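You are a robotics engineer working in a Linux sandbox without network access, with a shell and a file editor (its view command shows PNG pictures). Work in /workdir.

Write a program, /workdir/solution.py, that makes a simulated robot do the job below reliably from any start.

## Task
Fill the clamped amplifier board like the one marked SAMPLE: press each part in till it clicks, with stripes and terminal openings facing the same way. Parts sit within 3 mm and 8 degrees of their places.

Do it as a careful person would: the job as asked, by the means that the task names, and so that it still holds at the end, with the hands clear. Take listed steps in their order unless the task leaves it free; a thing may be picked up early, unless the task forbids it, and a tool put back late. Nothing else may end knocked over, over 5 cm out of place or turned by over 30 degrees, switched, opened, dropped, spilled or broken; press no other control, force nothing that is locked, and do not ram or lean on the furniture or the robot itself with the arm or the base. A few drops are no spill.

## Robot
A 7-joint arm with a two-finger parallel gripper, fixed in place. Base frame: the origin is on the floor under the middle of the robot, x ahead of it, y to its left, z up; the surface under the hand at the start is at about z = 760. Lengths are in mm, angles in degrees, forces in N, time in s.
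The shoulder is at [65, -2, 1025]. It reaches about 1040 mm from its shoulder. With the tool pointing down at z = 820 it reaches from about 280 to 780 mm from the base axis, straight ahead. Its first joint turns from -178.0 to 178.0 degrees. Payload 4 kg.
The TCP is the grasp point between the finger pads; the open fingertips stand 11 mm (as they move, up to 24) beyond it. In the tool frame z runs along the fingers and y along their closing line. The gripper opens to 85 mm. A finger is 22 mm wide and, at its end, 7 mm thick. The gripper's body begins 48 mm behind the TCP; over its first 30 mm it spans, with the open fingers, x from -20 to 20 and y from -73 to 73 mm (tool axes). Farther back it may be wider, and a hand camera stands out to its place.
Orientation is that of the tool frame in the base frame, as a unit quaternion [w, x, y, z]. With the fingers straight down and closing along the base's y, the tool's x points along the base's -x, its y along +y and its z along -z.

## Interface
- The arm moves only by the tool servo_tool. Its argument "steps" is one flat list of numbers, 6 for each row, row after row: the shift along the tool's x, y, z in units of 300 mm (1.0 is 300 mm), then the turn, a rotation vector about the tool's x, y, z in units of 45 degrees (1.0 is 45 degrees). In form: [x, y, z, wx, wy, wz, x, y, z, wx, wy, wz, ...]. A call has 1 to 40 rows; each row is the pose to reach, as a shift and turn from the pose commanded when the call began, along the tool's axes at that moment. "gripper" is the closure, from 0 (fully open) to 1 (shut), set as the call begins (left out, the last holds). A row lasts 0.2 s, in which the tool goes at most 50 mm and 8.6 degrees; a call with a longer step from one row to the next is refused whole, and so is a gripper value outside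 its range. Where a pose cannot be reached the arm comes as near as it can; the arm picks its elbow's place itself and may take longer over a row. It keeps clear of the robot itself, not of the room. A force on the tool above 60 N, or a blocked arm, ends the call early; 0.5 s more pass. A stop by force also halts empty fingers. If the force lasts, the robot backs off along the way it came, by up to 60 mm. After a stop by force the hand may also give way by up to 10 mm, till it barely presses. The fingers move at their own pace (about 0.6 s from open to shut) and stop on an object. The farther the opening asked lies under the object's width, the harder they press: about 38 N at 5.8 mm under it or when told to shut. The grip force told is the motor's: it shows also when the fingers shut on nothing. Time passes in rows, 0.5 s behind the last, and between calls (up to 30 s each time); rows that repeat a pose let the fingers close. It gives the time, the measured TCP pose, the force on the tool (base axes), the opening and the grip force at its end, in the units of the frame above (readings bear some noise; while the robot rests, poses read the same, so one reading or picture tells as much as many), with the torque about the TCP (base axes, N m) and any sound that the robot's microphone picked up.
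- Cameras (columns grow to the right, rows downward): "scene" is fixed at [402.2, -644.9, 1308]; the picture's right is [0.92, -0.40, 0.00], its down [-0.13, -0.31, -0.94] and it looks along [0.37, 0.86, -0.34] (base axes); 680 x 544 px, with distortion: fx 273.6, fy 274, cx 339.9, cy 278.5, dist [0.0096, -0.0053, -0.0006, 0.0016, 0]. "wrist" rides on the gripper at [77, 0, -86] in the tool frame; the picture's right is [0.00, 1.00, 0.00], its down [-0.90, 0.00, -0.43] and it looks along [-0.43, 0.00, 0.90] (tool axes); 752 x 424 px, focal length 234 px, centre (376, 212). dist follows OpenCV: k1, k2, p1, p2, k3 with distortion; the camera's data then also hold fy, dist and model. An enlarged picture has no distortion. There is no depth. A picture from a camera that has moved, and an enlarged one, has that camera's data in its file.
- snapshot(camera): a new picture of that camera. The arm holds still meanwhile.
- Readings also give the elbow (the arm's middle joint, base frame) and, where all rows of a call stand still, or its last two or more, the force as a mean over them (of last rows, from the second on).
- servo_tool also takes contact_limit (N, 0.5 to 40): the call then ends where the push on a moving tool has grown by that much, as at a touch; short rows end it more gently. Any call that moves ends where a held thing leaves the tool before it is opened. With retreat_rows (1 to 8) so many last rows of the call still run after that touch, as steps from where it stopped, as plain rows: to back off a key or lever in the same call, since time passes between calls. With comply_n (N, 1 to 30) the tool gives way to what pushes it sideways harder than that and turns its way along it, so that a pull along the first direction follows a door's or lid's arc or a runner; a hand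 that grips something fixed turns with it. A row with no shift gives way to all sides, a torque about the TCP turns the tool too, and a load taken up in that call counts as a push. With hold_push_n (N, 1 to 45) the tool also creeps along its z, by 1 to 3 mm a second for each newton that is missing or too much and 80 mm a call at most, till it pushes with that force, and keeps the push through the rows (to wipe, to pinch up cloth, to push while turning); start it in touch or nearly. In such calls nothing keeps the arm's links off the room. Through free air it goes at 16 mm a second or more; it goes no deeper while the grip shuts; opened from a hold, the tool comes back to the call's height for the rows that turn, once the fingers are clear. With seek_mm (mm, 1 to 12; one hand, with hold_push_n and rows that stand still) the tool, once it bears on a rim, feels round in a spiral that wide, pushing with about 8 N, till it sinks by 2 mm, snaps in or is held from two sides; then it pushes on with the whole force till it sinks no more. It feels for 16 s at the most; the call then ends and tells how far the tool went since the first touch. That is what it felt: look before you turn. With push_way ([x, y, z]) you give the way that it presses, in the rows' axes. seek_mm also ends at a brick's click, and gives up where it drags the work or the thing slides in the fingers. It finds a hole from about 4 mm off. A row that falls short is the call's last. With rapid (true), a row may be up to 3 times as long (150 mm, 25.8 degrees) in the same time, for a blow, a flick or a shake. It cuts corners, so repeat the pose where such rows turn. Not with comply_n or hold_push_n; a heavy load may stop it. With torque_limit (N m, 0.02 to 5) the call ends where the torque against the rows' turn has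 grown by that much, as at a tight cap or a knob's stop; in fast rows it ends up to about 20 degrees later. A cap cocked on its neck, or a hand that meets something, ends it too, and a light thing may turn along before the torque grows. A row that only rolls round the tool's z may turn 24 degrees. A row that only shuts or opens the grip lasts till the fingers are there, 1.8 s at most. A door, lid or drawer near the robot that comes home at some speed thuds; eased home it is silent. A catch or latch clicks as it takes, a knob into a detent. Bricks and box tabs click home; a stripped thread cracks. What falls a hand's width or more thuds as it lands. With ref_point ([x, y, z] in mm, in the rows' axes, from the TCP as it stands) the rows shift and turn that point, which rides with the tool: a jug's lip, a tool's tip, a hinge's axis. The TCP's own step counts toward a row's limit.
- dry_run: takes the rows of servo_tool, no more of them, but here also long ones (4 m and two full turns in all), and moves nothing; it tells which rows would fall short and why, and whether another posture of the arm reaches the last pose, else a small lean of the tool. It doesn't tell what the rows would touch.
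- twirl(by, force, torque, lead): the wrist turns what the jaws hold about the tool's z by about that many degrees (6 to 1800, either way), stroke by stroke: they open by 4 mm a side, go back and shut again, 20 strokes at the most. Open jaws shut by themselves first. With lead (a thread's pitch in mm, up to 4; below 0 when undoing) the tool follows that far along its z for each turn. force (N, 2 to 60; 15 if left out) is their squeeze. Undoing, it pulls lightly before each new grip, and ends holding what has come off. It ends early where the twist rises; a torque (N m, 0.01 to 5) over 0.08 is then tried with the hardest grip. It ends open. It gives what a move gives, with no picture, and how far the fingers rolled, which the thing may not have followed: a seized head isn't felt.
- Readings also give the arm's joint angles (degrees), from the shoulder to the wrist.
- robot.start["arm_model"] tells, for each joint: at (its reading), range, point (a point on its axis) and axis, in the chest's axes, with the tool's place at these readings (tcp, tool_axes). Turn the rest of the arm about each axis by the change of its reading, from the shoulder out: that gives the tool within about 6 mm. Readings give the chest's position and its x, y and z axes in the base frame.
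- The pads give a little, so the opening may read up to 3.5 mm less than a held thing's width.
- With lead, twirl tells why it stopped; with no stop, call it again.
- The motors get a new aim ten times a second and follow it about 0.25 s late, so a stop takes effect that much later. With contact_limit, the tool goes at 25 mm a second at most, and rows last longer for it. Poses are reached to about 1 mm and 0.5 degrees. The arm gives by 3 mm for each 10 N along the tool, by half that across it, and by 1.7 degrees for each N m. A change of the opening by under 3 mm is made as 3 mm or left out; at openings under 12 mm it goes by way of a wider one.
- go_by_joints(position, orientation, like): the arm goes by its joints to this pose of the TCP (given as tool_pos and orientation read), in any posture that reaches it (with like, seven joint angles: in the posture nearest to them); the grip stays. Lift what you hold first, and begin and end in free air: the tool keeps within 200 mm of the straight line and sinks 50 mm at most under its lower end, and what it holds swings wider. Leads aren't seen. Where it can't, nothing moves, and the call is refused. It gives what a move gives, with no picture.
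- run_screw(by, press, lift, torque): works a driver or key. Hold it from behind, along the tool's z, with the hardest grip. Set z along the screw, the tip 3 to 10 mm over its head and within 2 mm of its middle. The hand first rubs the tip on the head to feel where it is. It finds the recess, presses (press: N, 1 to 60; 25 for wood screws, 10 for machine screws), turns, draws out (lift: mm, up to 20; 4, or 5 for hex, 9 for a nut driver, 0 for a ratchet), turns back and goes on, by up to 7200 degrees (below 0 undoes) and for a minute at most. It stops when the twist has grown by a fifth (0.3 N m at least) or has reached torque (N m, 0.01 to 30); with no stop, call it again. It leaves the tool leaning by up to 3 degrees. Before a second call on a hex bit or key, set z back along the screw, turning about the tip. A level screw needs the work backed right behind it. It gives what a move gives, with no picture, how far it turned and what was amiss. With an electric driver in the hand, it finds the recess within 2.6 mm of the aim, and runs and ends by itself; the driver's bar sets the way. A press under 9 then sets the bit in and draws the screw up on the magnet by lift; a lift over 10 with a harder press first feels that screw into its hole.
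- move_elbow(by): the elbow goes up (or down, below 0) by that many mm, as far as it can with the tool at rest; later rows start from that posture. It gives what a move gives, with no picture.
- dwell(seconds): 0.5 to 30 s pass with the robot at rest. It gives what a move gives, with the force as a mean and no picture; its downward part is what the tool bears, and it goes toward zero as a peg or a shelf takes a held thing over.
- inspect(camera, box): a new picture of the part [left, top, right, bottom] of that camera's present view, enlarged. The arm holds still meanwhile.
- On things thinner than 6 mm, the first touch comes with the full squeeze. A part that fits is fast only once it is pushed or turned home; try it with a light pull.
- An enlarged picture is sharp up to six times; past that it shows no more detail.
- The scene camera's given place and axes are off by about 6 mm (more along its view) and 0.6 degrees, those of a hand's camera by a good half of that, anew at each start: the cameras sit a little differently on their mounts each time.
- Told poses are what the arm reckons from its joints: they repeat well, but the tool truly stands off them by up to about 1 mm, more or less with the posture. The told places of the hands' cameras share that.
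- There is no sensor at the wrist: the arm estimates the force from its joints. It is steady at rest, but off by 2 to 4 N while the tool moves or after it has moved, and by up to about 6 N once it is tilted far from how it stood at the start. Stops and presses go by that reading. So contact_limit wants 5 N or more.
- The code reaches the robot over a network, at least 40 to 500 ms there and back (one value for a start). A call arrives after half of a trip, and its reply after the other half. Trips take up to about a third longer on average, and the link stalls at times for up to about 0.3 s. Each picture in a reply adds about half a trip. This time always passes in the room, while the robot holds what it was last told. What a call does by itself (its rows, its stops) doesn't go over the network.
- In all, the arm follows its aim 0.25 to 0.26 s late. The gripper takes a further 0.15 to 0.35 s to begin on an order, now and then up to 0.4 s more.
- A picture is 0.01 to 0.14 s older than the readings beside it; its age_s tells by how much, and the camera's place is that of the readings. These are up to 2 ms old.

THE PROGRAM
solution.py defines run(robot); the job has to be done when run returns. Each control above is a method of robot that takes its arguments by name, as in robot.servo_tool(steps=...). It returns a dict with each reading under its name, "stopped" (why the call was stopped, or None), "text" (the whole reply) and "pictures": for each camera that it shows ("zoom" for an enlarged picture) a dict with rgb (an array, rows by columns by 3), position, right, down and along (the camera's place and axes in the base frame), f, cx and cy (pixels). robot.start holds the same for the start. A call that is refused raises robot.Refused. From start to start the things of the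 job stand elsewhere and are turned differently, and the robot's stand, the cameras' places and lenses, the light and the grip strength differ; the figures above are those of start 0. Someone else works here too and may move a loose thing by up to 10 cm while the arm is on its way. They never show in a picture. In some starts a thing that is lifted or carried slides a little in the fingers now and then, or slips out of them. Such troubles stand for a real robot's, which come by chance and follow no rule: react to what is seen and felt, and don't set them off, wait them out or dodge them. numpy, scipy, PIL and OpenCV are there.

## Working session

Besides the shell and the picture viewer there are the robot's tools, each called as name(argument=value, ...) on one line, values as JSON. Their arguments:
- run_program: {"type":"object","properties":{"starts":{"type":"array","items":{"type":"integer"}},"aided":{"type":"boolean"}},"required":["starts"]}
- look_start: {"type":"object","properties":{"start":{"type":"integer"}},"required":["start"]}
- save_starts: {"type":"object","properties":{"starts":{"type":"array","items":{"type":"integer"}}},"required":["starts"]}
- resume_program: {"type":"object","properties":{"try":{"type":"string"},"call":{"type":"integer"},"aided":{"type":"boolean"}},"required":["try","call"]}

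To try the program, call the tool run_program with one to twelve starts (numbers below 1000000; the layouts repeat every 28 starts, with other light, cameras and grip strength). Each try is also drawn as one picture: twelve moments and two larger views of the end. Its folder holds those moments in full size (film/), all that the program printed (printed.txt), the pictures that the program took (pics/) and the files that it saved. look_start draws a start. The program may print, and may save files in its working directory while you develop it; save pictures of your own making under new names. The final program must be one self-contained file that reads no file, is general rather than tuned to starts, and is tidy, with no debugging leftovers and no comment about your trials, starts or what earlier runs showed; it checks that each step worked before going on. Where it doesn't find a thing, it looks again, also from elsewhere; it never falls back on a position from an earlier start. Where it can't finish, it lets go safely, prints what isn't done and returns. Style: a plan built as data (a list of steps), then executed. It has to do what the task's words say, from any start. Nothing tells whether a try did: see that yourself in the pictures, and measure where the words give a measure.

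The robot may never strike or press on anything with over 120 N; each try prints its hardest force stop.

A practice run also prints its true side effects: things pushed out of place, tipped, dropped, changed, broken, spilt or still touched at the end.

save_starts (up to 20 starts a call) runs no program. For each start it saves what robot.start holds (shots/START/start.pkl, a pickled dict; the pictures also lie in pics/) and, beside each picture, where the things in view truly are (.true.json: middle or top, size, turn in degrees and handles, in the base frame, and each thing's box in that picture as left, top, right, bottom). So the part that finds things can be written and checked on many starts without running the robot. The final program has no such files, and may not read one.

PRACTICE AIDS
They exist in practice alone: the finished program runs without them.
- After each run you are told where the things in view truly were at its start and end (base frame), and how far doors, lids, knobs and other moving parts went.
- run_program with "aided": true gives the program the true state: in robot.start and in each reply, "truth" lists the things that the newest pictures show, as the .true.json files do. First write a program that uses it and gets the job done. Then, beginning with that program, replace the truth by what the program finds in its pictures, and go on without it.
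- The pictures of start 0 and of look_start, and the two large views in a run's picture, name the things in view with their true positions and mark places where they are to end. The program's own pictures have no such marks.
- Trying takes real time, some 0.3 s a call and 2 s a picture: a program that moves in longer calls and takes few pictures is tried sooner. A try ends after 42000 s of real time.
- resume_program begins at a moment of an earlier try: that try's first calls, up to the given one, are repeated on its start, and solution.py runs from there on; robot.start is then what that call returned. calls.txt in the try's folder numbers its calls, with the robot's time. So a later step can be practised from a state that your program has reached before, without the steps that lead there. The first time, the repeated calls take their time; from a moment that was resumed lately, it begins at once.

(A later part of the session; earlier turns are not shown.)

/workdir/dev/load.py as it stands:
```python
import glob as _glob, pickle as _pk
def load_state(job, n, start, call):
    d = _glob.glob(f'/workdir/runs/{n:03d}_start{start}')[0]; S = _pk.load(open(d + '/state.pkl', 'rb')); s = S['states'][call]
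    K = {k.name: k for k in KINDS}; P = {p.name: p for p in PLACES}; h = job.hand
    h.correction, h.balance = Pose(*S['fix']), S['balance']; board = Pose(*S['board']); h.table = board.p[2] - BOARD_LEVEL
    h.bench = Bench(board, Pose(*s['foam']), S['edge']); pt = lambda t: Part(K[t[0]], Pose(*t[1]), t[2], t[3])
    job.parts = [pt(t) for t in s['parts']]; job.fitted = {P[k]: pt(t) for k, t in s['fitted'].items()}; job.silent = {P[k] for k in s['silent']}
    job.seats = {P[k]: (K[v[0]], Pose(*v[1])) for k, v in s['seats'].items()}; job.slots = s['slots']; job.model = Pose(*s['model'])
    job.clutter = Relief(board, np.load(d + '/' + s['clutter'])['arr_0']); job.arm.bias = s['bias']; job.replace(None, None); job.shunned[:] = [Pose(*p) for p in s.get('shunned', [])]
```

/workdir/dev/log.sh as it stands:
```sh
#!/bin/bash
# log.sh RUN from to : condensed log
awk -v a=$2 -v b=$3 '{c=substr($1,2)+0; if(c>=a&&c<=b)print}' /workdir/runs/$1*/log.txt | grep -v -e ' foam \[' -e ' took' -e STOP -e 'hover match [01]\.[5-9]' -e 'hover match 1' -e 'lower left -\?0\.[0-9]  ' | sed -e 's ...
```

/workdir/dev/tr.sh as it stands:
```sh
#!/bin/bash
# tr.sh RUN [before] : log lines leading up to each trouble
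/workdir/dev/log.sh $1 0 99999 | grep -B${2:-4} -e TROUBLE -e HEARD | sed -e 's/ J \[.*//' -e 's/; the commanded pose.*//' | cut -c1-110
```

```bash
cd /workdir; ls runs/028_start1 | head -30; dev/tr.sh 028_start1 3 | head -120
```

```text
calls.txt
clutter1310.npz
clutter1344.npz
clutter1363.npz
clutter1385.npz
clutter1421.npz
clutter1475.npz
clutter148.npz
clutter1532.npz
clutter310.npz
clutter329.npz
clutter742.npz
film
film.png
log.txt
pics
printed.txt
shots0.jpg
shots1.jpg
shots2.jpg
shots3.jpg
shots4.jpg
shots5.jpg
shots6.jpg
shots7.jpg
solution.py
state.pkl
[162] ih [0. 0.1 0. ] turn 0.0 
[164] L 2.1 touch
[165] seek [-0.1, -0.1, -6.1] snap sank
[166] HEARD pop
[166] INS knob 0 off [0.3 0.4 -3.2]
[170] L 3.3 touch
[171] HEARD snap
--
[302] heat sink at [330.2 146.7 10.1] t74 s0.53 m7.6 97
[302] found 18 missing [] low ['heat sink at [330.2 146.7 10.1] t74 s0.53']
[310] heat sink at [330.1 147.5 -3. ] t90 s0.50 m13.6 104
[310] TROUBLE there is no room to take the heat sink
[311] == HS1
[329] heat sink at [332.3 138.6 8.4] t80 s0.56 m14.3 171
[329] TROUBLE there is no room to take the heat sink
--
[574] green cap at [1. 18.2 10. ] t0 s0.72 m0.4 2 E [-0.2 1.1 0.6] y1 t0
[574] PLAN insert green cap lean 0 w 13.0 m0.87
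[581] ih [0.1 0. 0. ] turn 0.0 E [-0.1 -0.3 -1. ] y0 t0
[583] HEARD snap
--
[685] knob at [-54.6 134.8 -2.4] t8 s0.62 m1.9 180
[685] PLAN insert knob lean 17 w 16.0 m0.34
[692] ih [-2. -0. 5.6] turn 29.0 
[692] TROUBLE the knob does not sit still in the fingers
[695] TROUBLE it fell short
[699] TROUBLE it fell short
--
[742] found 11 missing [] low []
[742] == BASS
[750] knob at [232.2 197.4 -4.6] t101 s0.49 m8.2 175
[750] TROUBLE there is no room to take the knob
--
[1056] seek [-1.0, -3.7, 0.0] None
[1059] L 1.1 touch
[1060] seek [-3.0, 2.8, -0.1] None
[1061] TROUBLE the green cap does not find its holes
--
[1110] seek [-2.6, 3.0, 0.0] None
[1113] L 0.2 touch
[1114] seek [-0.3, 5.1, 0.0] None
[1115] TROUBLE the green cap does not find its holes
--
[1139] L -1.3
[1147] red fuse at [23.1 -29.4 2.6] t80 s0.82 m2.8 12 E [-0.2 1.6 0.8] y3 t90
[1147] PLAN lay red fuse lean 8 w 19.0 m0.34
[1151] TROUBLE the red fuse is not between the fingers
--
[1286] purple cap at [-130.8 -31.2 -7.6] t90 s0.80 m5.9 33 E [0.4 0.4 1. ] y-0 t90
[1286] PLAN lay purple cap lean 0 w 20.8 m0.43
[1289] L 11.3 touch
[1289] TROUBLE the purple cap has something in the fingers' way
--
[1310] purple cap at [-131.9 -32.7 -8.2] t87 s0.71 m0.3 3 E [-0.1 0.3 0.2] y5 t90
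[1310] PLAN lay purple cap lean 0 w 20.8 m0.41
[1313] L 11.5 touch
[1313] TROUBLE the purple cap has something in the fingers' way
--
[1328] sample VOL:k6 K1:r7 C7:f7 J1:t6/8 L1:c7 C3:g6/45 C8:f5 J2:t5/7 L2:c5 C1:l6/24 C5:p6/43 K2:r8 C2:l6/38 F
[1328] == HS1
[1344] heat sink at [326.6 158. -3.1] t90 s0.51 m14.3 171
[1344] TROUBLE there is no room to take the heat sink
--
[1492] PLAN stand heat sink! lean 64 w 40.0 m0.43
[1500] ih [0.1 -0. 0.1] turn -0.0 E [1.1 0.1 0.3] y0 t1
[1502] L 14.0 touch
[1502] TROUBLE the pins of the heat sink do not find the slot
--
[1516] heat sink at [13.6 -4.2 10.5] t90 s0.74 m0.6 1 E [0.6 1.8 1.1] y0 t90
[1516] == BASS
[1532] knob at [229.8 203.8 -4.7] t101 s0.55 m0.3 120
[1532] TROUBLE there is no room to take the knob
```

```bash
cd /workdir; dev/log.sh 028_start1 100 335 | cut -c1-140 | head -150; cat dev/shots.py | head -40
```

```text
[100] term at [12.3 -138.7 -8.1] t90 s0.62 m0.6 0 E [0.3 1. 0.5] y-0 t90
[148] found 18 missing ['purple cap'] low []
[148] == VOL
[154] knob at [-84.5 -67.9 5.7] t1 s0.86 m7.4 54
[154] PLAN insert knob lean 0 w 16.0 m0.86
[162] ih [0. 0.1 0. ] turn 0.0 
[164] L 2.1 touch
[165] seek [-0.1, -0.1, -6.1] snap sank
[166] HEARD pop
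[166] INS knob 0 off [0.3 0.4 -3.2]
[170] L 3.3 touch
[171] HEARD snap
[171] push snap [-7.5, -10.4, 35.4] 1
[172] == HS1
[178] heat sink at [215.2 20.3 -3.1] t90 s1.01 m0.3 0 E [0.2 1.1 0.5] y-0 t90
[178] PLAN lay heat sink! lean 15 w 46.3 m0.33
[181] L -1.0
[186] L 13.9 touch
[198] NOT FOUND heat sink at [0. -8. 11.] t90 s1.00 
[234] NOT FOUND heat sink at [178.5 140.8 11.3] t105 s0.46 
[240] NOT FOUND heat sink at [-1.2 -5.6 10.6] t90 s0.45 
[246] NOT FOUND heat sink at [231.9 145.9 0.5] t180 s0.32 
[302] heat sink at [330.2 146.7 10.1] t74 s0.53 m7.6 97
[302] found 18 missing [] low ['heat sink at [330.2 146.7 10.1] t74 s0.53']
[310] heat sink at [330.1 147.5 -3. ] t90 s0.50 m13.6 104
[310] TROUBLE there is no room to take the heat sink J [10. 62. 8. 45. -1. 44. -21.]
[311] == HS1
[329] heat sink at [332.3 138.6 8.4] t80 s0.56 m14.3 171
[329] TROUBLE there is no room to take the heat sink J [6. 67. 6. 28. -5. 54. -24.]
[330] == K1
# usage: shots.py RUN regex lo hi  -> /tmp/g.jpg with crops whose log line matches
import sys,re,glob,cv2,numpy as np
d=sorted(glob.glob(f'/workdir/runs/{sys.argv[1]}*'))[0]; pat=sys.argv[2]; lo,hi=int(sys.argv[3]),int(sys.argv[4]); i=0; L=[]; C={}
for line in open(d+'/log.txt'):
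    n=2 if '] study' in line else 1 if 'hover match' in line or 'in hand match' in line else 0
    c=int(line[1:].split()[0]) if line[0]=='[' else -1
    for k in range(i,i+n):
        if lo<=c<=hi and re.search(pat,line):
            im=C.setdefault(k//35,cv2.imread(f'{d}/shots{k//35}.jpg')); r,q=divmod(k%35,7); L.append(im[200*r:200*r+200,200*q:200*q+200])
    i+=n
L=L[:35]; L+=[0*L[0]]*(-len(L)%7); cv2.imwrite('/tmp/g.jpg',np.vstack([np.hstack(L[i:i+7]) for i in range(0,len(L),7)]))
```

View /workdir/runs/028_start1/film.png

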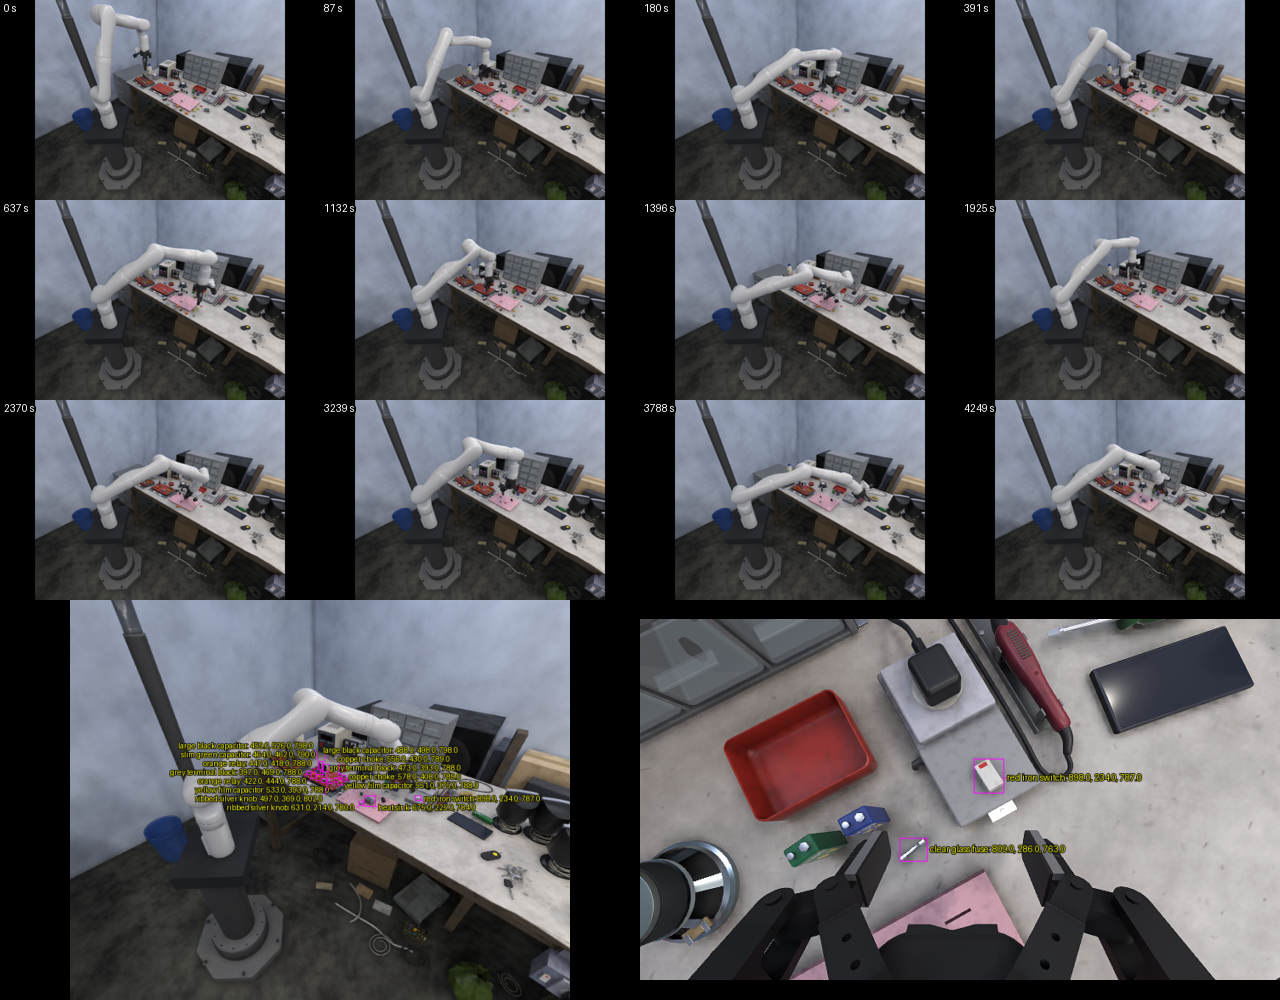

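```bash
cd /workdir; cat dev/raw.py; grep -n -e '^\[ *1[789][0-9] ' runs/028_start1/log.txt | cut -c1-200; sed -n 175,200p runs/028_start1/calls.txt | cut -c1-150
```

```text
# usage: raw.py RUNDIR call call ... -> /tmp/g.jpg of the raw pictures at these inspect calls
import sys,glob,os,cv2,numpy as np
d=sorted(glob.glob(f'/workdir/runs/{sys.argv[1]}*'))[0]
calls=[int(l.split()[0]) for l in open(d+'/calls.txt') if l.strip().endswith('inspect')]
fs=sorted(glob.glob(d+'/pics/*_zoom.png'),key=lambda f:int(os.path.basename(f).split('_')[0]))
L=[]
for c in map(int,sys.argv[2:]):
    c=max(k for k in calls if k<=c); im=cv2.resize(cv2.imread(fs[calls.index(c)]),(466,263),interpolation=cv2.INTER_AREA); cv2.putText(im,str(c),(3,14),0,.5,(0,255,255),1); L.append(im)
L+=[0*L[0]]*(-len(L)%3); cv2.imwrite('/tmp/g.jpg',np.vstack([np.hstack(L[i:i+3]) for i in range(0,len(L),3)]))
24:[170 405s]   lower left 3.3 touch Fz 2.0 
25:[171 408s] HEARD snap
26:[171 408s]   push snap [-7.5, -10.4, 35.4] 1
27:[172 411s] == HS1
28:[174 415s] foam [269.1 -12.6  -7.6] 0.0 slots 15
29:[178 424s] study heat sink at [215.2  20.3  -3.1] tilt 90 score 1.01 moved 0.3 0 ERR [0.2 1.1 0.5] yaw -0 tilt 90
30:[178 424s] PLAN lay heat sink! lean 15 w 46.3 open 54.3 merit 0.33
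31:[180 452s]   hover match 0.99 shift [-0.3 -0.1 -0. ] J [  10.   70.   16.   30.  -19.   66. -166.]
32:[181 457s]   lower left -1.0  Fz 0.9 
33:[182 459s] STOP servo_tool stopped in row 1: the held thing left the tool; the commanded pose is now the measured one ['the held thing left the tool; the commanded pose is now the measured one'] [1
34:[182 459s]   took 35.6 F [1.5, -0.9, 4.0]
35:[186 473s]   lower left 13.9 touch Fz -0.6 
36:[190 480s] foam [269.1 -12.6  -7.6] 0.0 slots 15
37:[198 495s] study NOT FOUND heat sink at [ 0. -8. 11.] tilt 90 score 1.00 
175 418.6 s servo_tool
176 418.9 s inspect
177 424.0 s servo_tool
178 424.4 s inspect
179 451.8 s servo_tool
180 452.4 s inspect
181 457.0 s servo_tool
182 458.6 s servo_tool
183 460.1 s servo_tool
184 469.1 s servo_tool
185 471.4 s servo_tool
186 473.2 s servo_tool
187 475.1 s servo_tool
188 477.2 s servo_tool
189 480.2 s servo_tool
190 480.5 s inspect
191 483.9 s servo_tool
192 484.3 s inspect
193 487.4 s servo_tool
194 487.8 s inspect
195 491.4 s servo_tool
196 491.9 s inspect
197 495.3 s servo_tool
198 495.8 s inspect
199 501.2 s servo_tool
200 501.6 s inspect
```

```bash
cd /workdir; cat src/p6_eyes.py; cat src/p4_fit.py
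```

```text
# ---------------------------------------------------------------- looking

TRAVEL = 105.0


class Hand:
    """The arm with its camera, moving over the bench; `load` outlines what it holds, in the tool frame."""

    def __init__(self, robot):
        self.robot, self.arm = robot, Arm(robot)
        self.correction, self.balance = Pose(), 1.0
        self.bench = self.obstacles = self.load = None
        self.table = TABLE_GUESS

    def picture(self, target, half):
        """A picture from where the camera is, enlarged to `half` mm round the target."""
        local = (self.arm.pose @ MOUNT @ self.correction).inv() @ target
        size = np.array([WIDTH, HEIGHT])
        reach = np.round(size / 2 * np.clip(half * FOCAL / max(local[2], 1) / (HEIGHT / 2), 1 / 6, 1))
        middle = np.round(np.clip(local[:2] / max(local[2], 1) * FOCAL + size / 2, reach, size - reach))
        box = np.r_[middle - reach, middle + reach].astype(int).tolist()
        view = View(self.robot.inspect(camera="wrist", box=box)["pictures"]["zoom"], self.correction, self.balance)
        self.arm.adjust(view.tool)
        furniture = self.bench.blocks + self.bench.pots if self.bench else []
        return view.furnish(furniture + hand_boxes(view.tool, self.arm.opening), target)

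    def least_height(self, tool):
        """How low the tool may pass there. A load is carried low, so that it cannot fall far."""
        if self.load is None:
            points, gap, floor = np.vstack(undersides(tool.R, 85)) + tool.p, 15, self.table + 60
        else:
            points = np.vstack([np.vstack(undersides(tool.R, self.arm.opening)) + tool.p, tool @ self.load])
            gap, floor = 7, self.table + 22
        tops = floor if self.obstacles is None else np.maximum(self.obstacles.at(points), floor)
        return tool.p[2] + (tops + gap - points[:, 2]).max()

    def route(self, goal):
        """Rows that go up, over all that is on the way, and down to the goal."""
        step = 38.0 if self.load is None else 22.0
        rows = [self.arm.aim] + self.arm.way(goal, step)
        least = ndimage.maximum_filter1d([self.least_height(row) for row in rows], 3)
        heights, order = np.maximum(least, [row.p[2] for row in rows]), np.arange(len(rows))
        heights = (heights - 0.8 * step * np.abs(order - order[:, None])).max(1)
        rows = [self.arm.kinematics.within_reach(row.at_height(height)) for row, height in zip(rows, heights)]
        return blend(self.arm.aim, rows[0], step=step) + rows + blend(rows[-1], goal, step=step)

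    def travel(self, goal, **options):
        self.arm.move(goal, self.route, **options)

    def viewpoint(self, target, eye):
        """A tool pose that shows the target from about there, with little turning."""
        outward = unit(eye * [1, 1, 0])
        present = swing_twist(self.arm.aim.R)[1]
        for retreat in range(0, 200, 20):
            spot = eye + retreat * (0.5 * Z - outward)
            options = []
            for turn, lean, nod in product(range(-180, 180, 30), (0, 15, 30), (0, 15, -15)):
                R = about(np.cross(outward, Z), lean) @ tool_axes(present + turn, nod)
                tool = Pose(spot - R @ MOUNT.p, R)
                x, y, z = (tool @ MOUNT).inv() @ target
                if z > 0 and abs(x) < 1.05 * z and -0.68 * z < y < 0.02 * z:
                    options.append((abs(turn) + 2 * lean + 2 * abs(nod), tool))
            for _, tool in sorted(options, key=lambda option: option[0])[:25]:
                if tool.p[2] > max(self.table + 80, self.least_height(tool) - 3) and self.arm.kinematics.margin(tool) > 8:
                    return tool
        raise Trouble("a place is out of the camera's reach")

    def look(self, target, eye, half):
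        self.travel(self.viewpoint(target, eye), gripper=float(self.load is not None))
        return self.picture(target, half)

    def get_clear(self):
        """Rises from wherever the hand is, as far as the arm will go, and unwinds the arm if it is twisted."""
        arm = self.arm
        arm.rise(np.clip(self.table + TRAVEL - arm.aim.p[2], 15, 120))
        if abs(arm.joints[2]) > 55 or abs(arm.joints[6]) > 165 or arm.joints[5] > 112 or arm.joints[3] < 12:
            home = unit(arm.aim.p * [1, 1, 0]) * 500 + (self.table + 280) * Z
            arm.run(blend(arm.aim, Pose(home, tool_axes(swing_twist(arm.aim.R)[1]))))
            arm.unwind(home)

    def aim_camera(self, eye, turn, lean, roll=0.0):
        """Takes the camera to a point, turned by `turn` from the side away from the robot."""
        R = tool_axes(heading(eye) + 180 + turn, lean) @ about(X, roll)
        goal = Pose(eye - R @ MOUNT.p, R)
        if self.arm.kinematics.margin(goal) < 4:
            return False
        self.arm.move(goal, gripper=0.0)
        return True

    def overview(self):
        """Rough poses of the foam, the board beside it and the sample, from high above."""
        for turn, reach in product((0, -30, 30, -70, 70, -110, 110), (540, 440)):
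            azimuth = heading(self.robot.start["tool_pos"]) + turn
            if not self.aim_camera(about(Z, azimuth) @ [reach, 0, self.table + 440], 0, 35):
                continue
            picture = self.robot.snapshot(camera="wrist")["pictures"]["wrist"]
            self.balance = white_balance(View(picture))
            view = View(picture, balance=self.balance)
            foams = slabs(view, pink, self.table + FOAM_LEVEL, FOAM_SIZE)
            boards = slabs(view, crimson, self.table + BOARD_LEVEL, BOARD_SIZE)
            if foams and len(boards) > 1:
                board, model = sorted(boards, key=lambda pose: np.linalg.norm(pose.p - foams[0].p))[:2]
                return [facing_along(pose, foams[0].p - board.p) for pose in (foams[0], board, model)]
        raise Trouble("the foam and the two boards are not to be seen")

    def learn_bench(self):
        """Measures the camera's mount and the furniture; returns the sample's rough pose."""
        foam, board, model = self.overview()
        views = []
        for turn, lean, roll in ((90, 0, 0), (70, 25, -20), (0, 0, 0), (0, 40, 0), (-20, 20, 25), (-90, 0, 0),
                                 (-90, 45, 0), (-110, -15, 0), (-160, 0, 0), (-45, -10, -15), (40, -15, 15), (0, -20, 0)):
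            R = tool_axes(heading(board.p) + 180 + turn, lean) @ about(X, roll)
            if len(views) < 7 and self.aim_camera(board.p - 215 * R @ about(Y, -8) @ Z, turn, lean, roll):
                views.append(self.picture(board.p, 105))
        self.correction, board = calibrate(views, board)
        self.table = board.p[2] - BOARD_LEVEL
        self.bench = Bench(board, foam, -300)
        views = [self.look(foam @ [0, y, 0], foam @ [x, y, 240], 125) for x, y in ((-40, -90), (40, -20))]
        self.bench = Bench(board, self.fit_foam(views, (12, 6, 3, 1.5, 1)), table_edge(board, views))
        self.obstacles = Relief(board, self.table + 60)
        return model.at_height(board.p[2])

    def fit_foam(self, views, reaches):
        return refine(outline(*FOAM_SIZE), self.bench.foam, views, (20, 20, 0.01, 0.01, 0.01, 5), reaches=reaches)[0]

    def look_at_foam(self):
        """Measures anew where the foam lies, from farther off if it has been moved; returns a picture of it."""
        foam, board, edge = self.bench.foam, self.bench.board, self.bench.edge
        view = self.look(foam.p, foam @ [0, 0, 215], 110)
        if (pink(view.rgb) & view.backdrop("table")).sum() > 1500 * view.zoom ** 2:
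            for pose in slabs(self.look(foam.p, foam @ [0, -60, 360], 300), pink, foam.p[2], FOAM_SIZE):
                self.bench = Bench(board, facing_along(pose, foam.R[:, 0]), edge)
                view = self.look(pose.p, pose @ [0, 0, 215], 110)
        self.bench = Bench(board, self.fit_foam([view], (12, 5, 2.5, 1.5, 1)), edge)
        return view

    def look_over(self, board):
        """Pictures of a board with parts on it, from above and from the front."""
        sights = (([-55, 10, 10], [-50, 20, 220]), ([45, 5, 10], [45, 15, 220]),
                  ([20, -20, 10], [45, -135, 170]), ([-70, -20, 10], [-55, -135, 170]))
        return [self.look(board @ target, board @ eye, 80) for target, eye in sights]

    def look_round(self, point):
        """Pictures of what lies about a point, from four sides."""
        return [self.look(point, point + offset, 110) for offset in circle(90, 4, 200)]

    def survey(self, wide):
        """Pictures of all the table round the foam; a wide survey takes in more, and from other places."""
        foam, views = self.bench.foam, []
        xs = (-340, -225, -110, 0, 115, 230) if wide else (-270, -160, -50, 65, 180)
        for row, y in enumerate((-150, -50, 50, 150) if wide else (-120, 0, 120)):
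            for x in xs[::1 - 2 * (row % 2)]:
                views.append(self.look(foam @ [0.9 * x, 0.8 * y + 10, -10], foam @ [x, y, 225], 130))
        return views


# ---------------------------------------------------------------- fitting shapes to pictures


def edge_sight(edges, facing):
    """Which edge samples show, and which lie on the outline; facing gives cosines with the way to the camera."""
    first, second = facing(edges[:, 6:9]), facing(edges[:, 9:12])
    outline = first * second < 0
    shown = np.where(edges[:, 12] == OUTLINE, outline, np.maximum(first, second) > 0.12 * ~outline)
    return shown & (facing(edges[:, 14:17]) > edges[:, 17]), outline


def edge_offsets(view, edges, pose, reach):
    """Finds the picture's edges near a shape's own: points, picture normals, offsets in mm and weights."""
    way = unit(pose.inv() @ view.pose.p - edges[:, :3])
    shown, outline = edge_sight(edges, lambda columns: (way * columns).sum(1))
    points = pose @ edges[:, :3]
    uv = view.project(points)
    along = view.project(points + edges[:, 3:6] @ pose.R.T) - uv
    scale = view.scale(pose.p)
    shown &= view.inside(uv, reach * scale + 3) & ~view.hidden(points) & (np.hypot(*along.T) > 0.25 * scale)
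    points, uv, along = points[shown], uv[shown], unit(along[shown])
    normal = along[:, ::-1] * [1, -1]
    step = max(0.5, reach * scale / 10)
    offsets = np.arange(-12, 13) * step
    spots = uv[:, None] + offsets[:, None] * normal[:, None]
    profile = sum(sample(view.tone, spots + side * along[:, None]) for side in (-0.3 * scale, 0, 0.3 * scale)) / 3
    gap = max(1, int(round(1.0 / step)))
    slope = np.zeros(profile.shape[:2])
    slope[:, gap:-gap] = np.linalg.norm(profile[:, 2 * gap:] - profile[:, :-2 * gap], axis=-1)
    peak = (slope > np.roll(slope, 1, 1)) & (slope >= np.roll(slope, -1, 1))
    peak[:, :gap + 1] = peak[:, -gap - 1:] = False
    worth = peak * slope / (slope + 0.15) * np.exp(-(offsets / scale / reach) ** 2)
    best = worth.argmax(1).clip(1, len(offsets) - 2)
    before, here, after = (slope[np.arange(len(best)), best + k] for k in (-1, 0, 1))
    found = offsets[best] + step * (0.5 * (before - after) / np.minimum(before - 2 * here + after, -1e-6)).clip(-1, 1)
    weight = edges[shown, 13] * np.where(outline[shown], 1.0, 0.6)
    return points, normal, found / scale, weight, (worth.max(1) > 0) * here ** 2 / (here ** 2 + 0.07 ** 2)


def refine(shape, pose, views, slack=(3, 3, 3, 15, 15, 15), axes=np.eye(3), pivot=Z * 0, reaches=(1.5, 1, 0.7, 0.5, 0.5)):
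    """Pulls a shape onto the edges in the pictures; slack is the doubt in its shifts and turns along the axes.

    Returns the pose and the share of its edges that were found.
    """
    start, stiffness, share = pose, np.kron(np.eye(2), axes.T) / np.array(slack, float)[:, None], 0.0
    for reach in reaches:
        centre = pose @ pivot
        rows = [stiffness]
        sides = [stiffness @ np.r_[start @ pivot - centre, rotvec(start.R @ pose.R.T)]]
        found = total = 1e-6
        for view in views:
            points, normal, offset, weight, strength = edge_offsets(view, shape.edges, pose, reach)
            base = view.project(points)
            slopes = np.stack([((view.project(points + 0.1 * axis) - base) * normal).sum(1) for axis in np.eye(3)], 1)
            slopes /= 0.1 * view.scale(pose.p)
            trust = strength / (1 + (offset / (0.4 * reach)) ** 2)
            root = np.sqrt(weight * trust / 4) / (0.4 * reach)
            rows.append(root[:, None] * np.hstack([slopes, np.radians(np.cross(points - centre, slopes))]))
            sides.append(root * offset)
            found += (weight * strength * np.exp(-(offset / 0.6) ** 2)).sum()
            total += weight.sum()
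        step = np.linalg.lstsq(np.vstack(rows), np.concatenate(sides), rcond=None)[0]
        pose, share = Pose(centre, pose.R).nudged(step) @ Pose(-pivot), found / total * (total > 1)
    return pose, share


def align(views, part):
    """Shifts each camera by the little that makes its picture agree with the others about the part."""
    for view in views:
        sight = rot(shortest_turn(Z, view.pose.p - part.centre))
        pose = refine(part.kind.fine, part.pose, [view], (0.7, 0.7, 0.01, 0.01, 0.01, 0.01), sight)[0]
        view.pose = view.pose.shifted(part.pose.p - pose.p)


def rate(shape, R, p, views, narrow=False):
    """How well a shape explains the pictures in each of many poses.

    Returns the evidence, for comparing these poses, and the match, which is near 1 for a true find.
    """
    skin, edges = shape.skin, shape.edges
    R, paint = R.astype(np.float32), skin[:, 7].astype(int)
    sums = np.zeros((6, len(R)))
    for view in views:
        axes = view.pose.R.T.astype(np.float32) @ R
        origin = ((p - view.pose.p) @ view.pose.R).astype(np.float32)
        way = -unit(((origin + axes @ skin[:, :3].mean(0))[:, None] @ axes)[:, 0])

        def pixels(pose, point):
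            x, y, z = ((axes[:, k] @ point.T + origin[:, k, None])[pose] for k in range(3))
            x, y = x / z, y / z
            u, v = (x * view.f + view.centre[0]).astype(int), (y * view.f + view.centre[1]).astype(int)
            within = (u >= 0) & (u < view.size[0]) & (v >= 0) & (v < view.size[1])
            index = (v * view.size[0] + u) * within
            return x, y, index, within & (view.depth.ravel()[index] > z - 2.5)

        facing = way @ skin[:, 3:6].T
        which = np.nonzero(facing > 0.15)
        _, _, index, shown = pixels(which, skin[:, :3])
        weight = facing[which] * skin[which[1], 6]
        value = 0.01 * view.paints.reshape(-1, len(PAINTS))[index, paint[which[1]]]
        sums[:3] += [np.bincount(which[0], weight * term, len(R)) for term in (shown * value, shown, 1)]

        which = np.nonzero(edge_sight(edges, lambda columns: way @ columns.T)[0])
        x, y, index, shown = pixels(which, edges[:, :3])
        along_x, along_y, along_z = ((axes[:, k] @ edges[:, 3:6].T)[which] for k in range(3))
        du, dv = along_x - x * along_z, along_y - y * along_z
        length = np.hypot(du, dv) + 1e-6
        cos, sin = view.edges[int(narrow)].reshape(-1, 2)[index].T
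        value = np.maximum(((dv * dv - du * du) * cos - 2 * du * dv * sin) / length ** 2, -0.2)
        weight = edges[which[1], 13] * np.minimum(length, 1)
        sums[3:] += [np.bincount(which[0], weight * term, len(R)) for term in (shown * value, shown, 1)]
    painted, seen_area, area, lined, seen_length, length = sums + 1e-6
    evidence = (painted * 0.15 + lined - 0.25 * seen_length) / len(views)
    return evidence, 0.4 * painted / (0.75 * seen_area + 0.25 * area) + 0.8 * lined / (0.75 * seen_length + 0.25 * length)


def judge(kind, poses, views):
    """Evidence and match for each of a few poses of a part."""
    return rate(kind.fine, np.array([pose.R for pose in poses]), np.array([pose.p for pose in poses]), views, True)


def oversize(kind, pose, views):
    """From 0 to 1: how sure it is that the coloured patch at this pose is too large for such parts."""
    if kind.paint not in HUES:
        return 0.0
    ratios = []
    for view in views:
        inside = np.zeros(view.size[::-1], np.uint8)
        cv2.fillConvexPoly(inside, cv2.convexHull(view.project(pose @ kind.body).astype(np.int32)), 1)
        labels = cv2.connectedComponents((view.paints[..., PAINTS.index(kind.paint)] > 50).astype(np.uint8))[1]
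        ratios.append((np.isin(labels, labels[inside > 0]) & (labels > 0)).sum() / (inside.sum() + 1))
    return ramp(np.median(ratios) / (1 if kind in FUSES else 2), 1.2, 1.7)


def fit_in_hand(kind, hold, view):
    """How a part sits between the fingers, given how it was taken: it may have slid up or down, or swivelled.

    One picture does not tell how far off the part is, so that is left as it was. A can's stripe tells if it has spun.
    """
    taken = view.tool @ hold
    side, centre = view.tool.R[:, 1], taken @ kind.middle
    sight = unit(view.pose.p - centre)
    axes = np.column_stack([unit(np.cross(side, sight)), side, unit(sight - side * (sight @ side))])
    slide, turn = np.reshape(np.meshgrid(np.arange(-9, 9.1, 1.5), range(-30, 31, 6)), (2, -1))
    R = about(side, turn) @ taken.R
    p = centre + np.outer(slide, Z) - R @ kind.middle
    best = rate(kind.fine, R, p, [view])[0].argmax()
    (kept, share), (slid, other) = (
        refine(kind.fine, pose, [view], (0.5, 0.1, 0.01, 0.01, swivel, 0.01), axes, kind.middle)
        for pose, swivel in ((taken, 0.2), (Pose(p[best], R[best]), 2.0)))
    pose = slid if other > share + 0.15 else kept
    if kind.style == "can" and sight @ pose.R[:, 0] > 0:
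        options = [pose @ Pose(R=about(Z, spin)) for spin in range(-39, 40, 3)]
        pose = options[judge(kind, options, [view])[0].argmax()]
    return view.tool.inv() @ pose
```

```bash
cd /workdir; python dev/raw.py 028_start1 176 178 180 190 192 194; grep -n -e '^\[ *182 ' runs/028_start1/log.txt | cut -c1-400
```

```text
33:[182 459s] STOP servo_tool stopped in row 1: the held thing left the tool; the commanded pose is now the measured one ['the held thing left the tool; the commanded pose is now the measured one'] [10.1, 72.2, 15.6, 30.9, -19.0, 63.6, -165.6]
34:[182 459s]   took 35.6 F [1.5, -0.9, 4.0]
```

View /tmp/g.jpg

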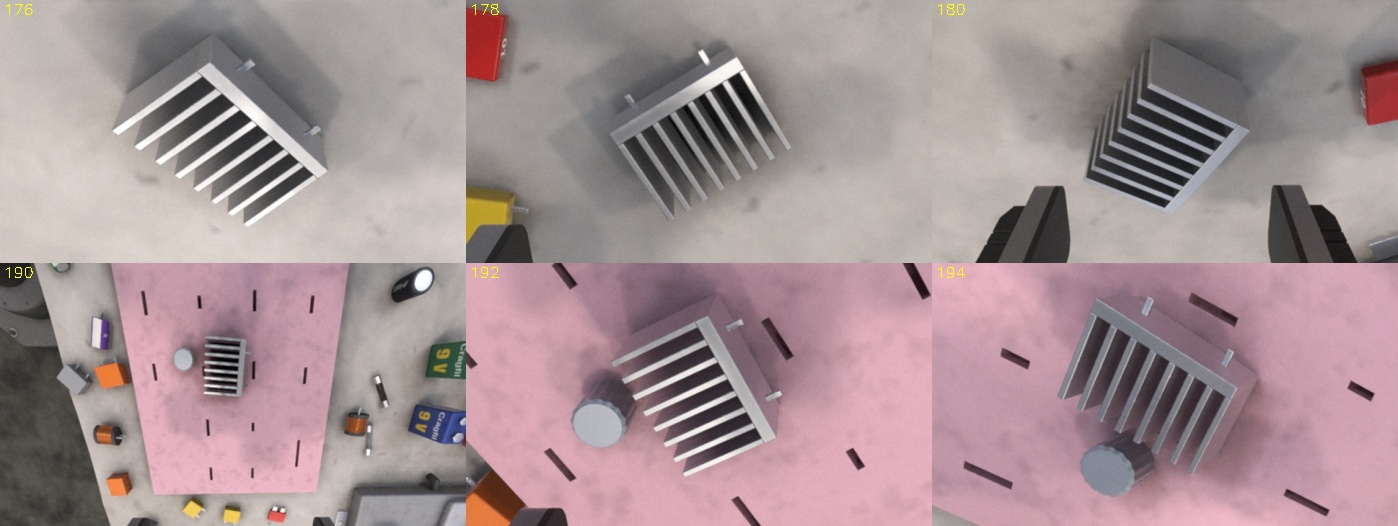

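```bash
cd /workdir; cat dev/rp.py dev/off.py dev/trace.py dev/why.py
```

```text
exec(open('/workdir/dev/ds.py').read())
for f in sorted(glob.glob('/workdir/src/p[6-8]*.py')): exec(compile(open(f).read(),f,'exec'))
class Run:
    def __init__(s,n,start=None):
        s.dir=sorted(glob.glob(f'/workdir/runs/{n:03d}_start{start if start is not None else "*"}'))[0]; s.start=int(s.dir.split('start')[-1])
        s.S=pickle.load(open(s.dir+'/state.pkl','rb')); s.files=sorted(glob.glob(s.dir+'/pics/*_zoom.png'),key=lambda f:int(os.path.basename(f).split('_')[0]))
        s.calls=[p['call'] for p in s.S['pics']]; s.board=Pose(*s.S['board']); s.files=s.files[-len(s.calls):]
        s.kin=Kinematics(pickle.load(open(f'/workdir/shots/{s.start%28}/start.pkl','rb')))
    def bench(s,call): return Bench(s.board,Pose(*s.S['pics'][s.calls.index(call)]['foam']),s.S['edge'])
    def view(s,call):
        i=s.calls.index(call); e=s.S['pics'][i]; pic=json.load(open(s.files[i][:-3]+'json')); pic['rgb']=cv2.imread(s.files[i])[...,::-1].copy()
        v=View(pic,Pose(*s.S['fix']),s.S['balance']); b=s.bench(call); v.target=e['target']
        return v.furnish(b.blocks+b.pots+hand_boxes(v.tool,e['opening']),e['target'])
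    def before(s,call,n): return [s.view(c) for c in [c for c in s.calls if c<=call][-n:]]
def ov(view,kind,pose,size=330):
    img = np.clip(view.rgb[..., ::-1], 0, 255).astype('u1').copy()
    e = kind.fine.edges; way = unit(pose.inv() @ view.pose.p - e[:, :3]); sh, _ = edge_sight(e, lambda c: (way * c).sum(1))
    for u, v in view.project(pose @ e[sh, :3]): cv2.circle(img, (int(u), int(v)), 1, (0, 255, 0), -1)
    c = pose @ kind.middle; u, v = view.project(c); h = (kind.size.max()*.5+9) * view.scale(c)
    return cv2.warpAffine(img, np.array([[size / 2 / h, 0, size / 2 - u * size / 2 / h], [0, size / 2 / h, size / 2 - v * size / 2 / h]]), (size, size))
# offline job from a dumped state
import pickle, glob, os, sys, time
for f in sorted(glob.glob('/workdir/src/p*.py')): exec(compile(open(f).read(), f, 'exec'))
exec(open('/workdir/dev/load.py').read())
np.set_printoptions(suppress=True, linewidth=200, precision=1)
class FakeRobot:
    class Refused(Exception): pass
    def __init__(s, start): s.start = pickle.load(open(f'/workdir/shots/{start % 28}/start.pkl', 'rb'))
def offjob(n, start, call=None):
    job = Job(FakeRobot(start))
    if call is None: call = min(pickle.load(open(glob.glob(f'/workdir/runs/{n:03d}_start{start}')[0] + '/state.pkl', 'rb'))['states'])
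    load_state(job, n, start, call); return job
def desc(job, p): return f"{p.kind.name} {(job.bench.foam.inv() @ p.centre).round()} tilt {angle(p.pose.R[:, 2], Z):.0f}"
def dry(job, verbose=True):
    fails = []
    for rnd in range(3):
        fails = []
        for place in job.order():
            kind, seat = job.seats[place]; line = ''
            cands = [p for p in job.parts if p.kind is kind]
            if not cands: fails.append(f'{kind.name} missing'); continue
            line = desc(job, min(cands, key=job.awkwardness)) + ':'; t0 = time.time()
            try:
                for _ in range(7):
                    part = min((p for p in job.parts if p.kind is kind), key=job.awkwardness); job.setbacks.append(part.centre)
                    pl = job.planner(part, seat); plan = pl.plan(part)
                    if not plan:
                        if rnd == 0: raise Trouble('no room')
                        tool, shift, moved = pl.dragging(part); line += f' drag({angle(tool.R[:, 2], -Z):.0f},{job.bench.foam.R.T @ shift})'; job.replace(part, moved); continue
                    move, grip, target = plan; job.setbacks.pop(); line += '!' * pl.bold
                    line += f' {move.name}{"*" * job.bench.may_hold(part)}({angle(grip.tool.R[:, 2], -Z):.0f},{grip.merit:.2f})'
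                    moved = Part(kind, target, origin=move.name)
                    if move.name == 'insert': job.fitted[place] = moved; job.replace(part, None); job.planner(moved).pressing(moved); break
                    job.replace(part, moved)
                else: raise Trouble('loop')
            except Trouble as e: line += f' FAIL {e}'; fails.append(line)
            if verbose: print(rnd, place.name, line, f'{time.time() - t0:.0f}s', flush=True)
        if not fails: break
    return fails


# ---- development tracing
import resource as _res, fcntl as _fc, ctypes as _ct, time as _t, pickle as _pk, traceback as _tb
np.set_printoptions(suppress=True, linewidth=200, precision=1)
_S = dict(calls=0, pics=[], t0=_t.time(), job=None, shots=[], time=0)
_LOG = open('log.txt', 'w')
def _log(*a): print(f"[{_S['calls']} {_S['time']:.0f}s]", *a, file=_LOG, flush=True)
_T = {}
class _Stop(BaseException): pass
class _Robot:
    def __init__(s, r): s._r = r; s.start = r.start; s.Refused = r.Refused
    def __getattr__(s, n):
        f = getattr(s._r, n)
        def g(**k):
            _S['calls'] += 1
            t = _t.time(); rep = f(**k); _T[n[:4]] = _T.get(n[:4], 0) + _t.time() - t; _S['truth'] = rep.get('truth') or _S.get('truth')
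            _S['last'] = rep; _S['time'] = rep.get('time_s', _S['time'])
            if rep.get('heard') and not (rep['heard'] == 'snap' and ('seek_mm' in k or 'hold_push_n' in k)): _log('HEARD', rep['heard'])
            if rep.get('stopped') and 'contact_limit' not in k and 'seek_mm' not in k: _log('STOP', n, rep['stopped'], [v for q, v in rep.items() if q.startswith('stopped in')], rep.get('joint angles'))
            return rep
        return g
def _crop(view, kind, pose, text, size=200):
    img = np.clip(view.rgb[..., ::-1], 0, 255).astype('u1').copy()
    e = kind.fine.edges; way = unit(pose.inv() @ view.pose.p - e[:, :3]); sh, _ = edge_sight(e, lambda c: (way * c).sum(1))
    P = pose @ e[sh, :3]; P = P[~view.hidden(P)]
    for u, v in view.project(P): cv2.circle(img, (int(u), int(v)), 1, (0, 255, 0), -1)
    c = pose @ kind.middle; u, v = view.project(c); h = frame_size(kind) * .85 * view.scale(c)
    im = cv2.warpAffine(img, np.array([[size / 2 / h, 0, size / 2 - u * size / 2 / h], [0, size / 2 / h, size / 2 - v * size / 2 / h]]), (size, size))
    cv2.putText(im, f"{_S['calls']} {text}", (2, 12), 0, .42, (0, 255, 255), 1); _S['shots'].append(im)
def _wrap(owner, name, after):
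    f = getattr(owner, name) if owner else globals()[name]
    def g(*a, **k):
        r = f(*a, **k); after(r, *a, **k); return r
    g.__name__ = name
    setattr(owner, name, g) if owner else globals().__setitem__(name, g)
def _pic(v, h, target, half):
    _S['view'] = v; _S['views'] = (_S.get('views', []) + [v])[-3:]
    _S['pics'].append(dict(call=_S['calls'], target=target, opening=h.arm.opening, foam=h.bench and (h.bench.foam.p, h.bench.foam.R)))
_wrap(Hand, 'picture', _pic)
def _pose(p):
    b = _S['job'].bench; q = b.foam.inv() @ p.centre
    return f"{p.kind.name} at {q} tilt {angle(p.pose.R[:, 2], Z):.0f} score {p.score:.2f}"
def _err(kind, pose, R=np.eye(3)):
    c = pose @ ((kind.height - kind.pin) / 2 * Z); T = [t for t in _S.get('truth') or [] if 'centre' in t and np.linalg.norm(np.array(t['centre']) - c) < 15]
    if not T: return ''
    t = min(T, key=lambda t: np.linalg.norm(np.array(t['centre']) - c))
    return f" ERR {R.T @ (c - t['centre'])} yaw {wrap(heading(pose.R[:, 0]) - t['yaw'], 360 if kind.keyed else 180):.0f} tilt {t.get('tilt', 0)}"
def _study(r, job, part):
    _log('study', _pose(r) if r else f'NOT FOUND {_pose(part)}', f'moved {np.linalg.norm(r.centre - part.centre):.1f} {angle_between(r.pose, part.pose):.0f}' + _err(r.kind, r.pose) if r else '')
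    p = r or part
    for v in _S['views'][-2:]: _crop(v, p.kind, p.pose, f'study {p.score if r else -1:.2f}')
_wrap(Job, 'study', _study)
_wrap(Job, '__init__', lambda r, job, robot: _S.update(job=job))
_wrap(Job, 'find_parts', lambda r, job: _log('found', len(job.parts), 'missing', [k.name for k in job.missing()], 'low', [_pose(p) for p in job.parts if p.score < .55]))
_wrap(Job, 'see_foam', lambda r, job: _log('foam', job.bench.board.inv() @ job.bench.foam.p, round(heading((job.bench.board.inv() @ job.bench.foam).R[:, 0]), 1), 'slots', len(job.slots)))
def _rp(r, views, frame, place):
    _S['rp'] = _S.get('rp', '') + f" {place.name}:{r[0][2].name[0]}{'-' * int(r[0][3].R[0, 0] < 0)}{10 * r[0][1]:.0f}" + (f"/{100 * (1 - r[1][0] / r[0][0]):.0f}" if len(r) > 1 else '')
_wrap(None, 'read_place', _rp)
for _n in ('read_sample', 'check_board'): _wrap(Job, _n, lambda r, job: _log('sample', _S.pop('rp', ''), 'fitted', len(job.fitted), 'clicks', job.arm.clicks))
def _plan(r, t, *a):
    _S['centre'] = t.part.centre; g = t.grip; _log(f'PLAN {t.move.name} {t.kind.name}{"!" * t.planner.bold} lean {angle(g.tool.R[:, 2], -Z):.0f} w {g.width:.1f} open {g.opening:.1f} merit {g.merit:.2f}')
_wrap(Transfer, '__init__', _plan)
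_judge = judge
def judge(kind, poses, views):
    r = _judge(kind, poses, views); _S['judged'] = (poses, r); return r
def _reach(r, t):
    poses, (ev, m) = _S['judged']; _crop(_S['view'], t.kind, poses[0], f'hover {m[0]:.2f}')
    _log(f'  hover match {m[0]:.2f} shift', t.part.centre - _S['centre'], 'J', t.arm.joints.round())
_wrap(Transfer, 'reach', _reach)
_wrap(Transfer, 'take', lambda r, t: _log('  took', t.arm.opening, 'F', _S['last']['force']))
def _inhand(r, kind, hold, view):
    _S.setdefault('hands', []).append((_S['calls'], kind.name, (hold.p, hold.R), _S.get('truth')))
    _log(f'  in hand match shift', r @ kind.middle - hold @ kind.middle, 'turn', rotvec(r.R @ hold.R.T)[1].round(), _err(kind, view.tool @ r, view.tool.R)); _crop(view, kind, view.tool @ r, 'hand')
_wrap(None, 'fit_in_hand', _inhand)
_wrap(None, 'foam_came_along', lambda r, *a: _log('  foam came along', r, 'tilt %.0f' % angle(_S['job'].arm.aim.R[:, 2], -Z), _S['job'].arm.opening))
_wrap(Arm, 'lower', lambda r, a, *b, **k: _log(f'  lower left {r:.1f}', 'touch' if _S['last']['stopped'] else '', 'Fz', _S['last']['force'][2], _S['last'].get('heard') or ''))
_wrap(Arm, 'seek', lambda r, a, f, **k: _log('  seek', _S['last'].get('the tool went since the first touch'), _S['last'].get('heard'), (_S['last']['stopped'] or '')[15:70], 'Fz', _S['last']['force'][2]))
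_wrap(Transfer, 'insert', lambda r, t: _log('  INSERTED', t.kind.name, t.arm.clicks, 'off', t.hand.bench.board.R.T @ (t.arm.pose.p - t.tool.p)))
_wrap(Planner, 'dragging', lambda r, pl, part: _log('  DRAG', pl.bench.foam.R.T @ r[1], 'lean %.0f' % angle(r[0].R[:, 2], -Z)))
_wrap(Arm, 'push', lambda r, a: _log('  push', _S['last'].get('heard'), _S['last']['force'], a.clicks))
_settle = Arm.settle
def _st(a): _S.setdefault('settle', []).append(np.r_[a.samples, a.pose.p - a.aim.p]); _settle(a)
Arm.settle = _st
def _cap():
    if len(_S['troubles']) >= CAP: raise _Stop
_pp = lambda p: (p.p, p.R)
def _dump(job):
    pt = lambda p: (p.kind.name, _pp(p.pose), p.score, p.origin); h = job.hand
    if _S.get('cl') is not job.clutter: _S['cl'] = job.clutter; _S['cln'] = f"clutter{_S['calls']}.npz"; np.savez_compressed(_S['cln'], job.clutter.heights)
    _S.setdefault('states', {})[_S['calls']] = dict(parts=[pt(p) for p in job.parts], fitted={k.name: pt(p) for k, p in job.fitted.items()}, silent=[p.name for p in job.silent],
        seats={k.name: (v[0].name, _pp(v[1])) for k, v in job.seats.items()}, slots=job.slots, model=_pp(job.model), foam=_pp(job.bench.foam), clutter=_S['cln'], bias=job.arm.bias, shunned=[_pp(p) for p in job.shunned])
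_fill, _planner = Job.fill, Job.planner
def _f(job, place): _dump(job); _log('==', place.name); _fill(job, place)
def _p(job, part, seat=None): _dump(job); return _planner(job, part, seat)
Job.fill, Job.planner = _f, _p
CAP = 14
_Trouble_init = Trouble.__init__
def _ti(s, *a): _Trouble_init(s, *a); _S['troubles'] = _S.get('troubles', []) + [f"{_S['calls']}:{a[0]}"]; _log('TROUBLE', *a, 'J', _S['job'].arm.joints.round()); _cap()
Trouble.__init__ = _ti
_run = run
def run(robot):
    try: _run(_Robot(robot))
    except _Stop: pass
    except Exception: print(_tb.format_exc()[-900:])
    job = _S['job']; L = _S['shots']
    for k in range(0, len(L), 35):
        G = L[k:k + 35]; G += [0 * G[0]] * (-len(G) % 7)
        cv2.imwrite(f'shots{k // 35}.jpg', np.vstack([np.hstack(G[i:i + 7]) for i in range(0, len(G), 7)]))
    pk = lambda p: (p.p, p.R)
    if job.bench: _pk.dump(dict(pics=_S['pics'], states=_S.get('states'), hands=_S.get('hands'), settle=_S.get('settle'), fix=pk(job.hand.correction), balance=job.hand.balance, board=pk(job.bench.board), edge=job.bench.edge), open('state.pkl', 'wb'))
    print('END fitted', len(job.fitted), 'real s', round(_t.time() - _S['t0']), {k: round(v) for k, v in _T.items()}, 'troubles', len(_S.get('troubles', [])), 'MB', _res.getrusage(0).ru_maxrss // 1024, 'cpu', round(_t.process_time()))
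_LOCK = open('/tmp/heavy.lock', 'w')
_wrap(Hand, 'survey', lambda r, *a: _fc.flock(_LOCK, _fc.LOCK_EX))
_search = Job.search
def _se(job, wide):
    try: _search(job, wide)
    finally: _ct.CDLL('libc.so.6').malloc_trim(0); _fc.flock(_LOCK, _fc.LOCK_UN)
Job.search = _se
# why.py RUN START CALL NAME -> grips + relief picture /tmp/h.png
exec(open('/workdir/dev/off.py').read())
n,start,call=map(int,sys.argv[1:4]); S=pickle.load(open(f'/workdir/runs/{n:03d}_start{start}/state.pkl','rb'))['states']
job=offjob(n,start,max(k for k in S if k<=call)); part=job.parts[-1]; print(desc(job,part),'r',np.hypot(*part.centre[:2]).round())
seat=[s for k,s in job.seats.values() if k is part.kind][0]; pl=job.planner(part,seat); pl.bold=True
for m in pl.moves(part):
    G=[g for rank,(play,berth) in enumerate(CLEARANCES) for g in grips(part,m,pl.reliefs[berth],play,1.2,.1*rank) if g.merit>m.least]
    print(m.name,len(G),'usable',sum(map(pl.usable,G)),sorted({(round(angle(g.tool.R[:,2],-Z)),round(wrap(heading(g.tool.R[:,2])-heading(part.centre))),round(g.width)) for g in G})[:30])
u,v=pl.reliefs[0].cells(part.centre); H=pl.reliefs[0].heights-job.bench.table; me=Relief(job.bench.board,0); me.add_part(part)
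im=cv2.applyColorMap(np.clip(H*5,0,255).astype('u1'),cv2.COLORMAP_TURBO); im[me.heights>0]=255
cv2.imwrite('/tmp/h.png',cv2.resize(im[max(v-100,0):v+100,max(u-130,0):u+130][::-1],None,fx=2,fy=2,interpolation=0))
```

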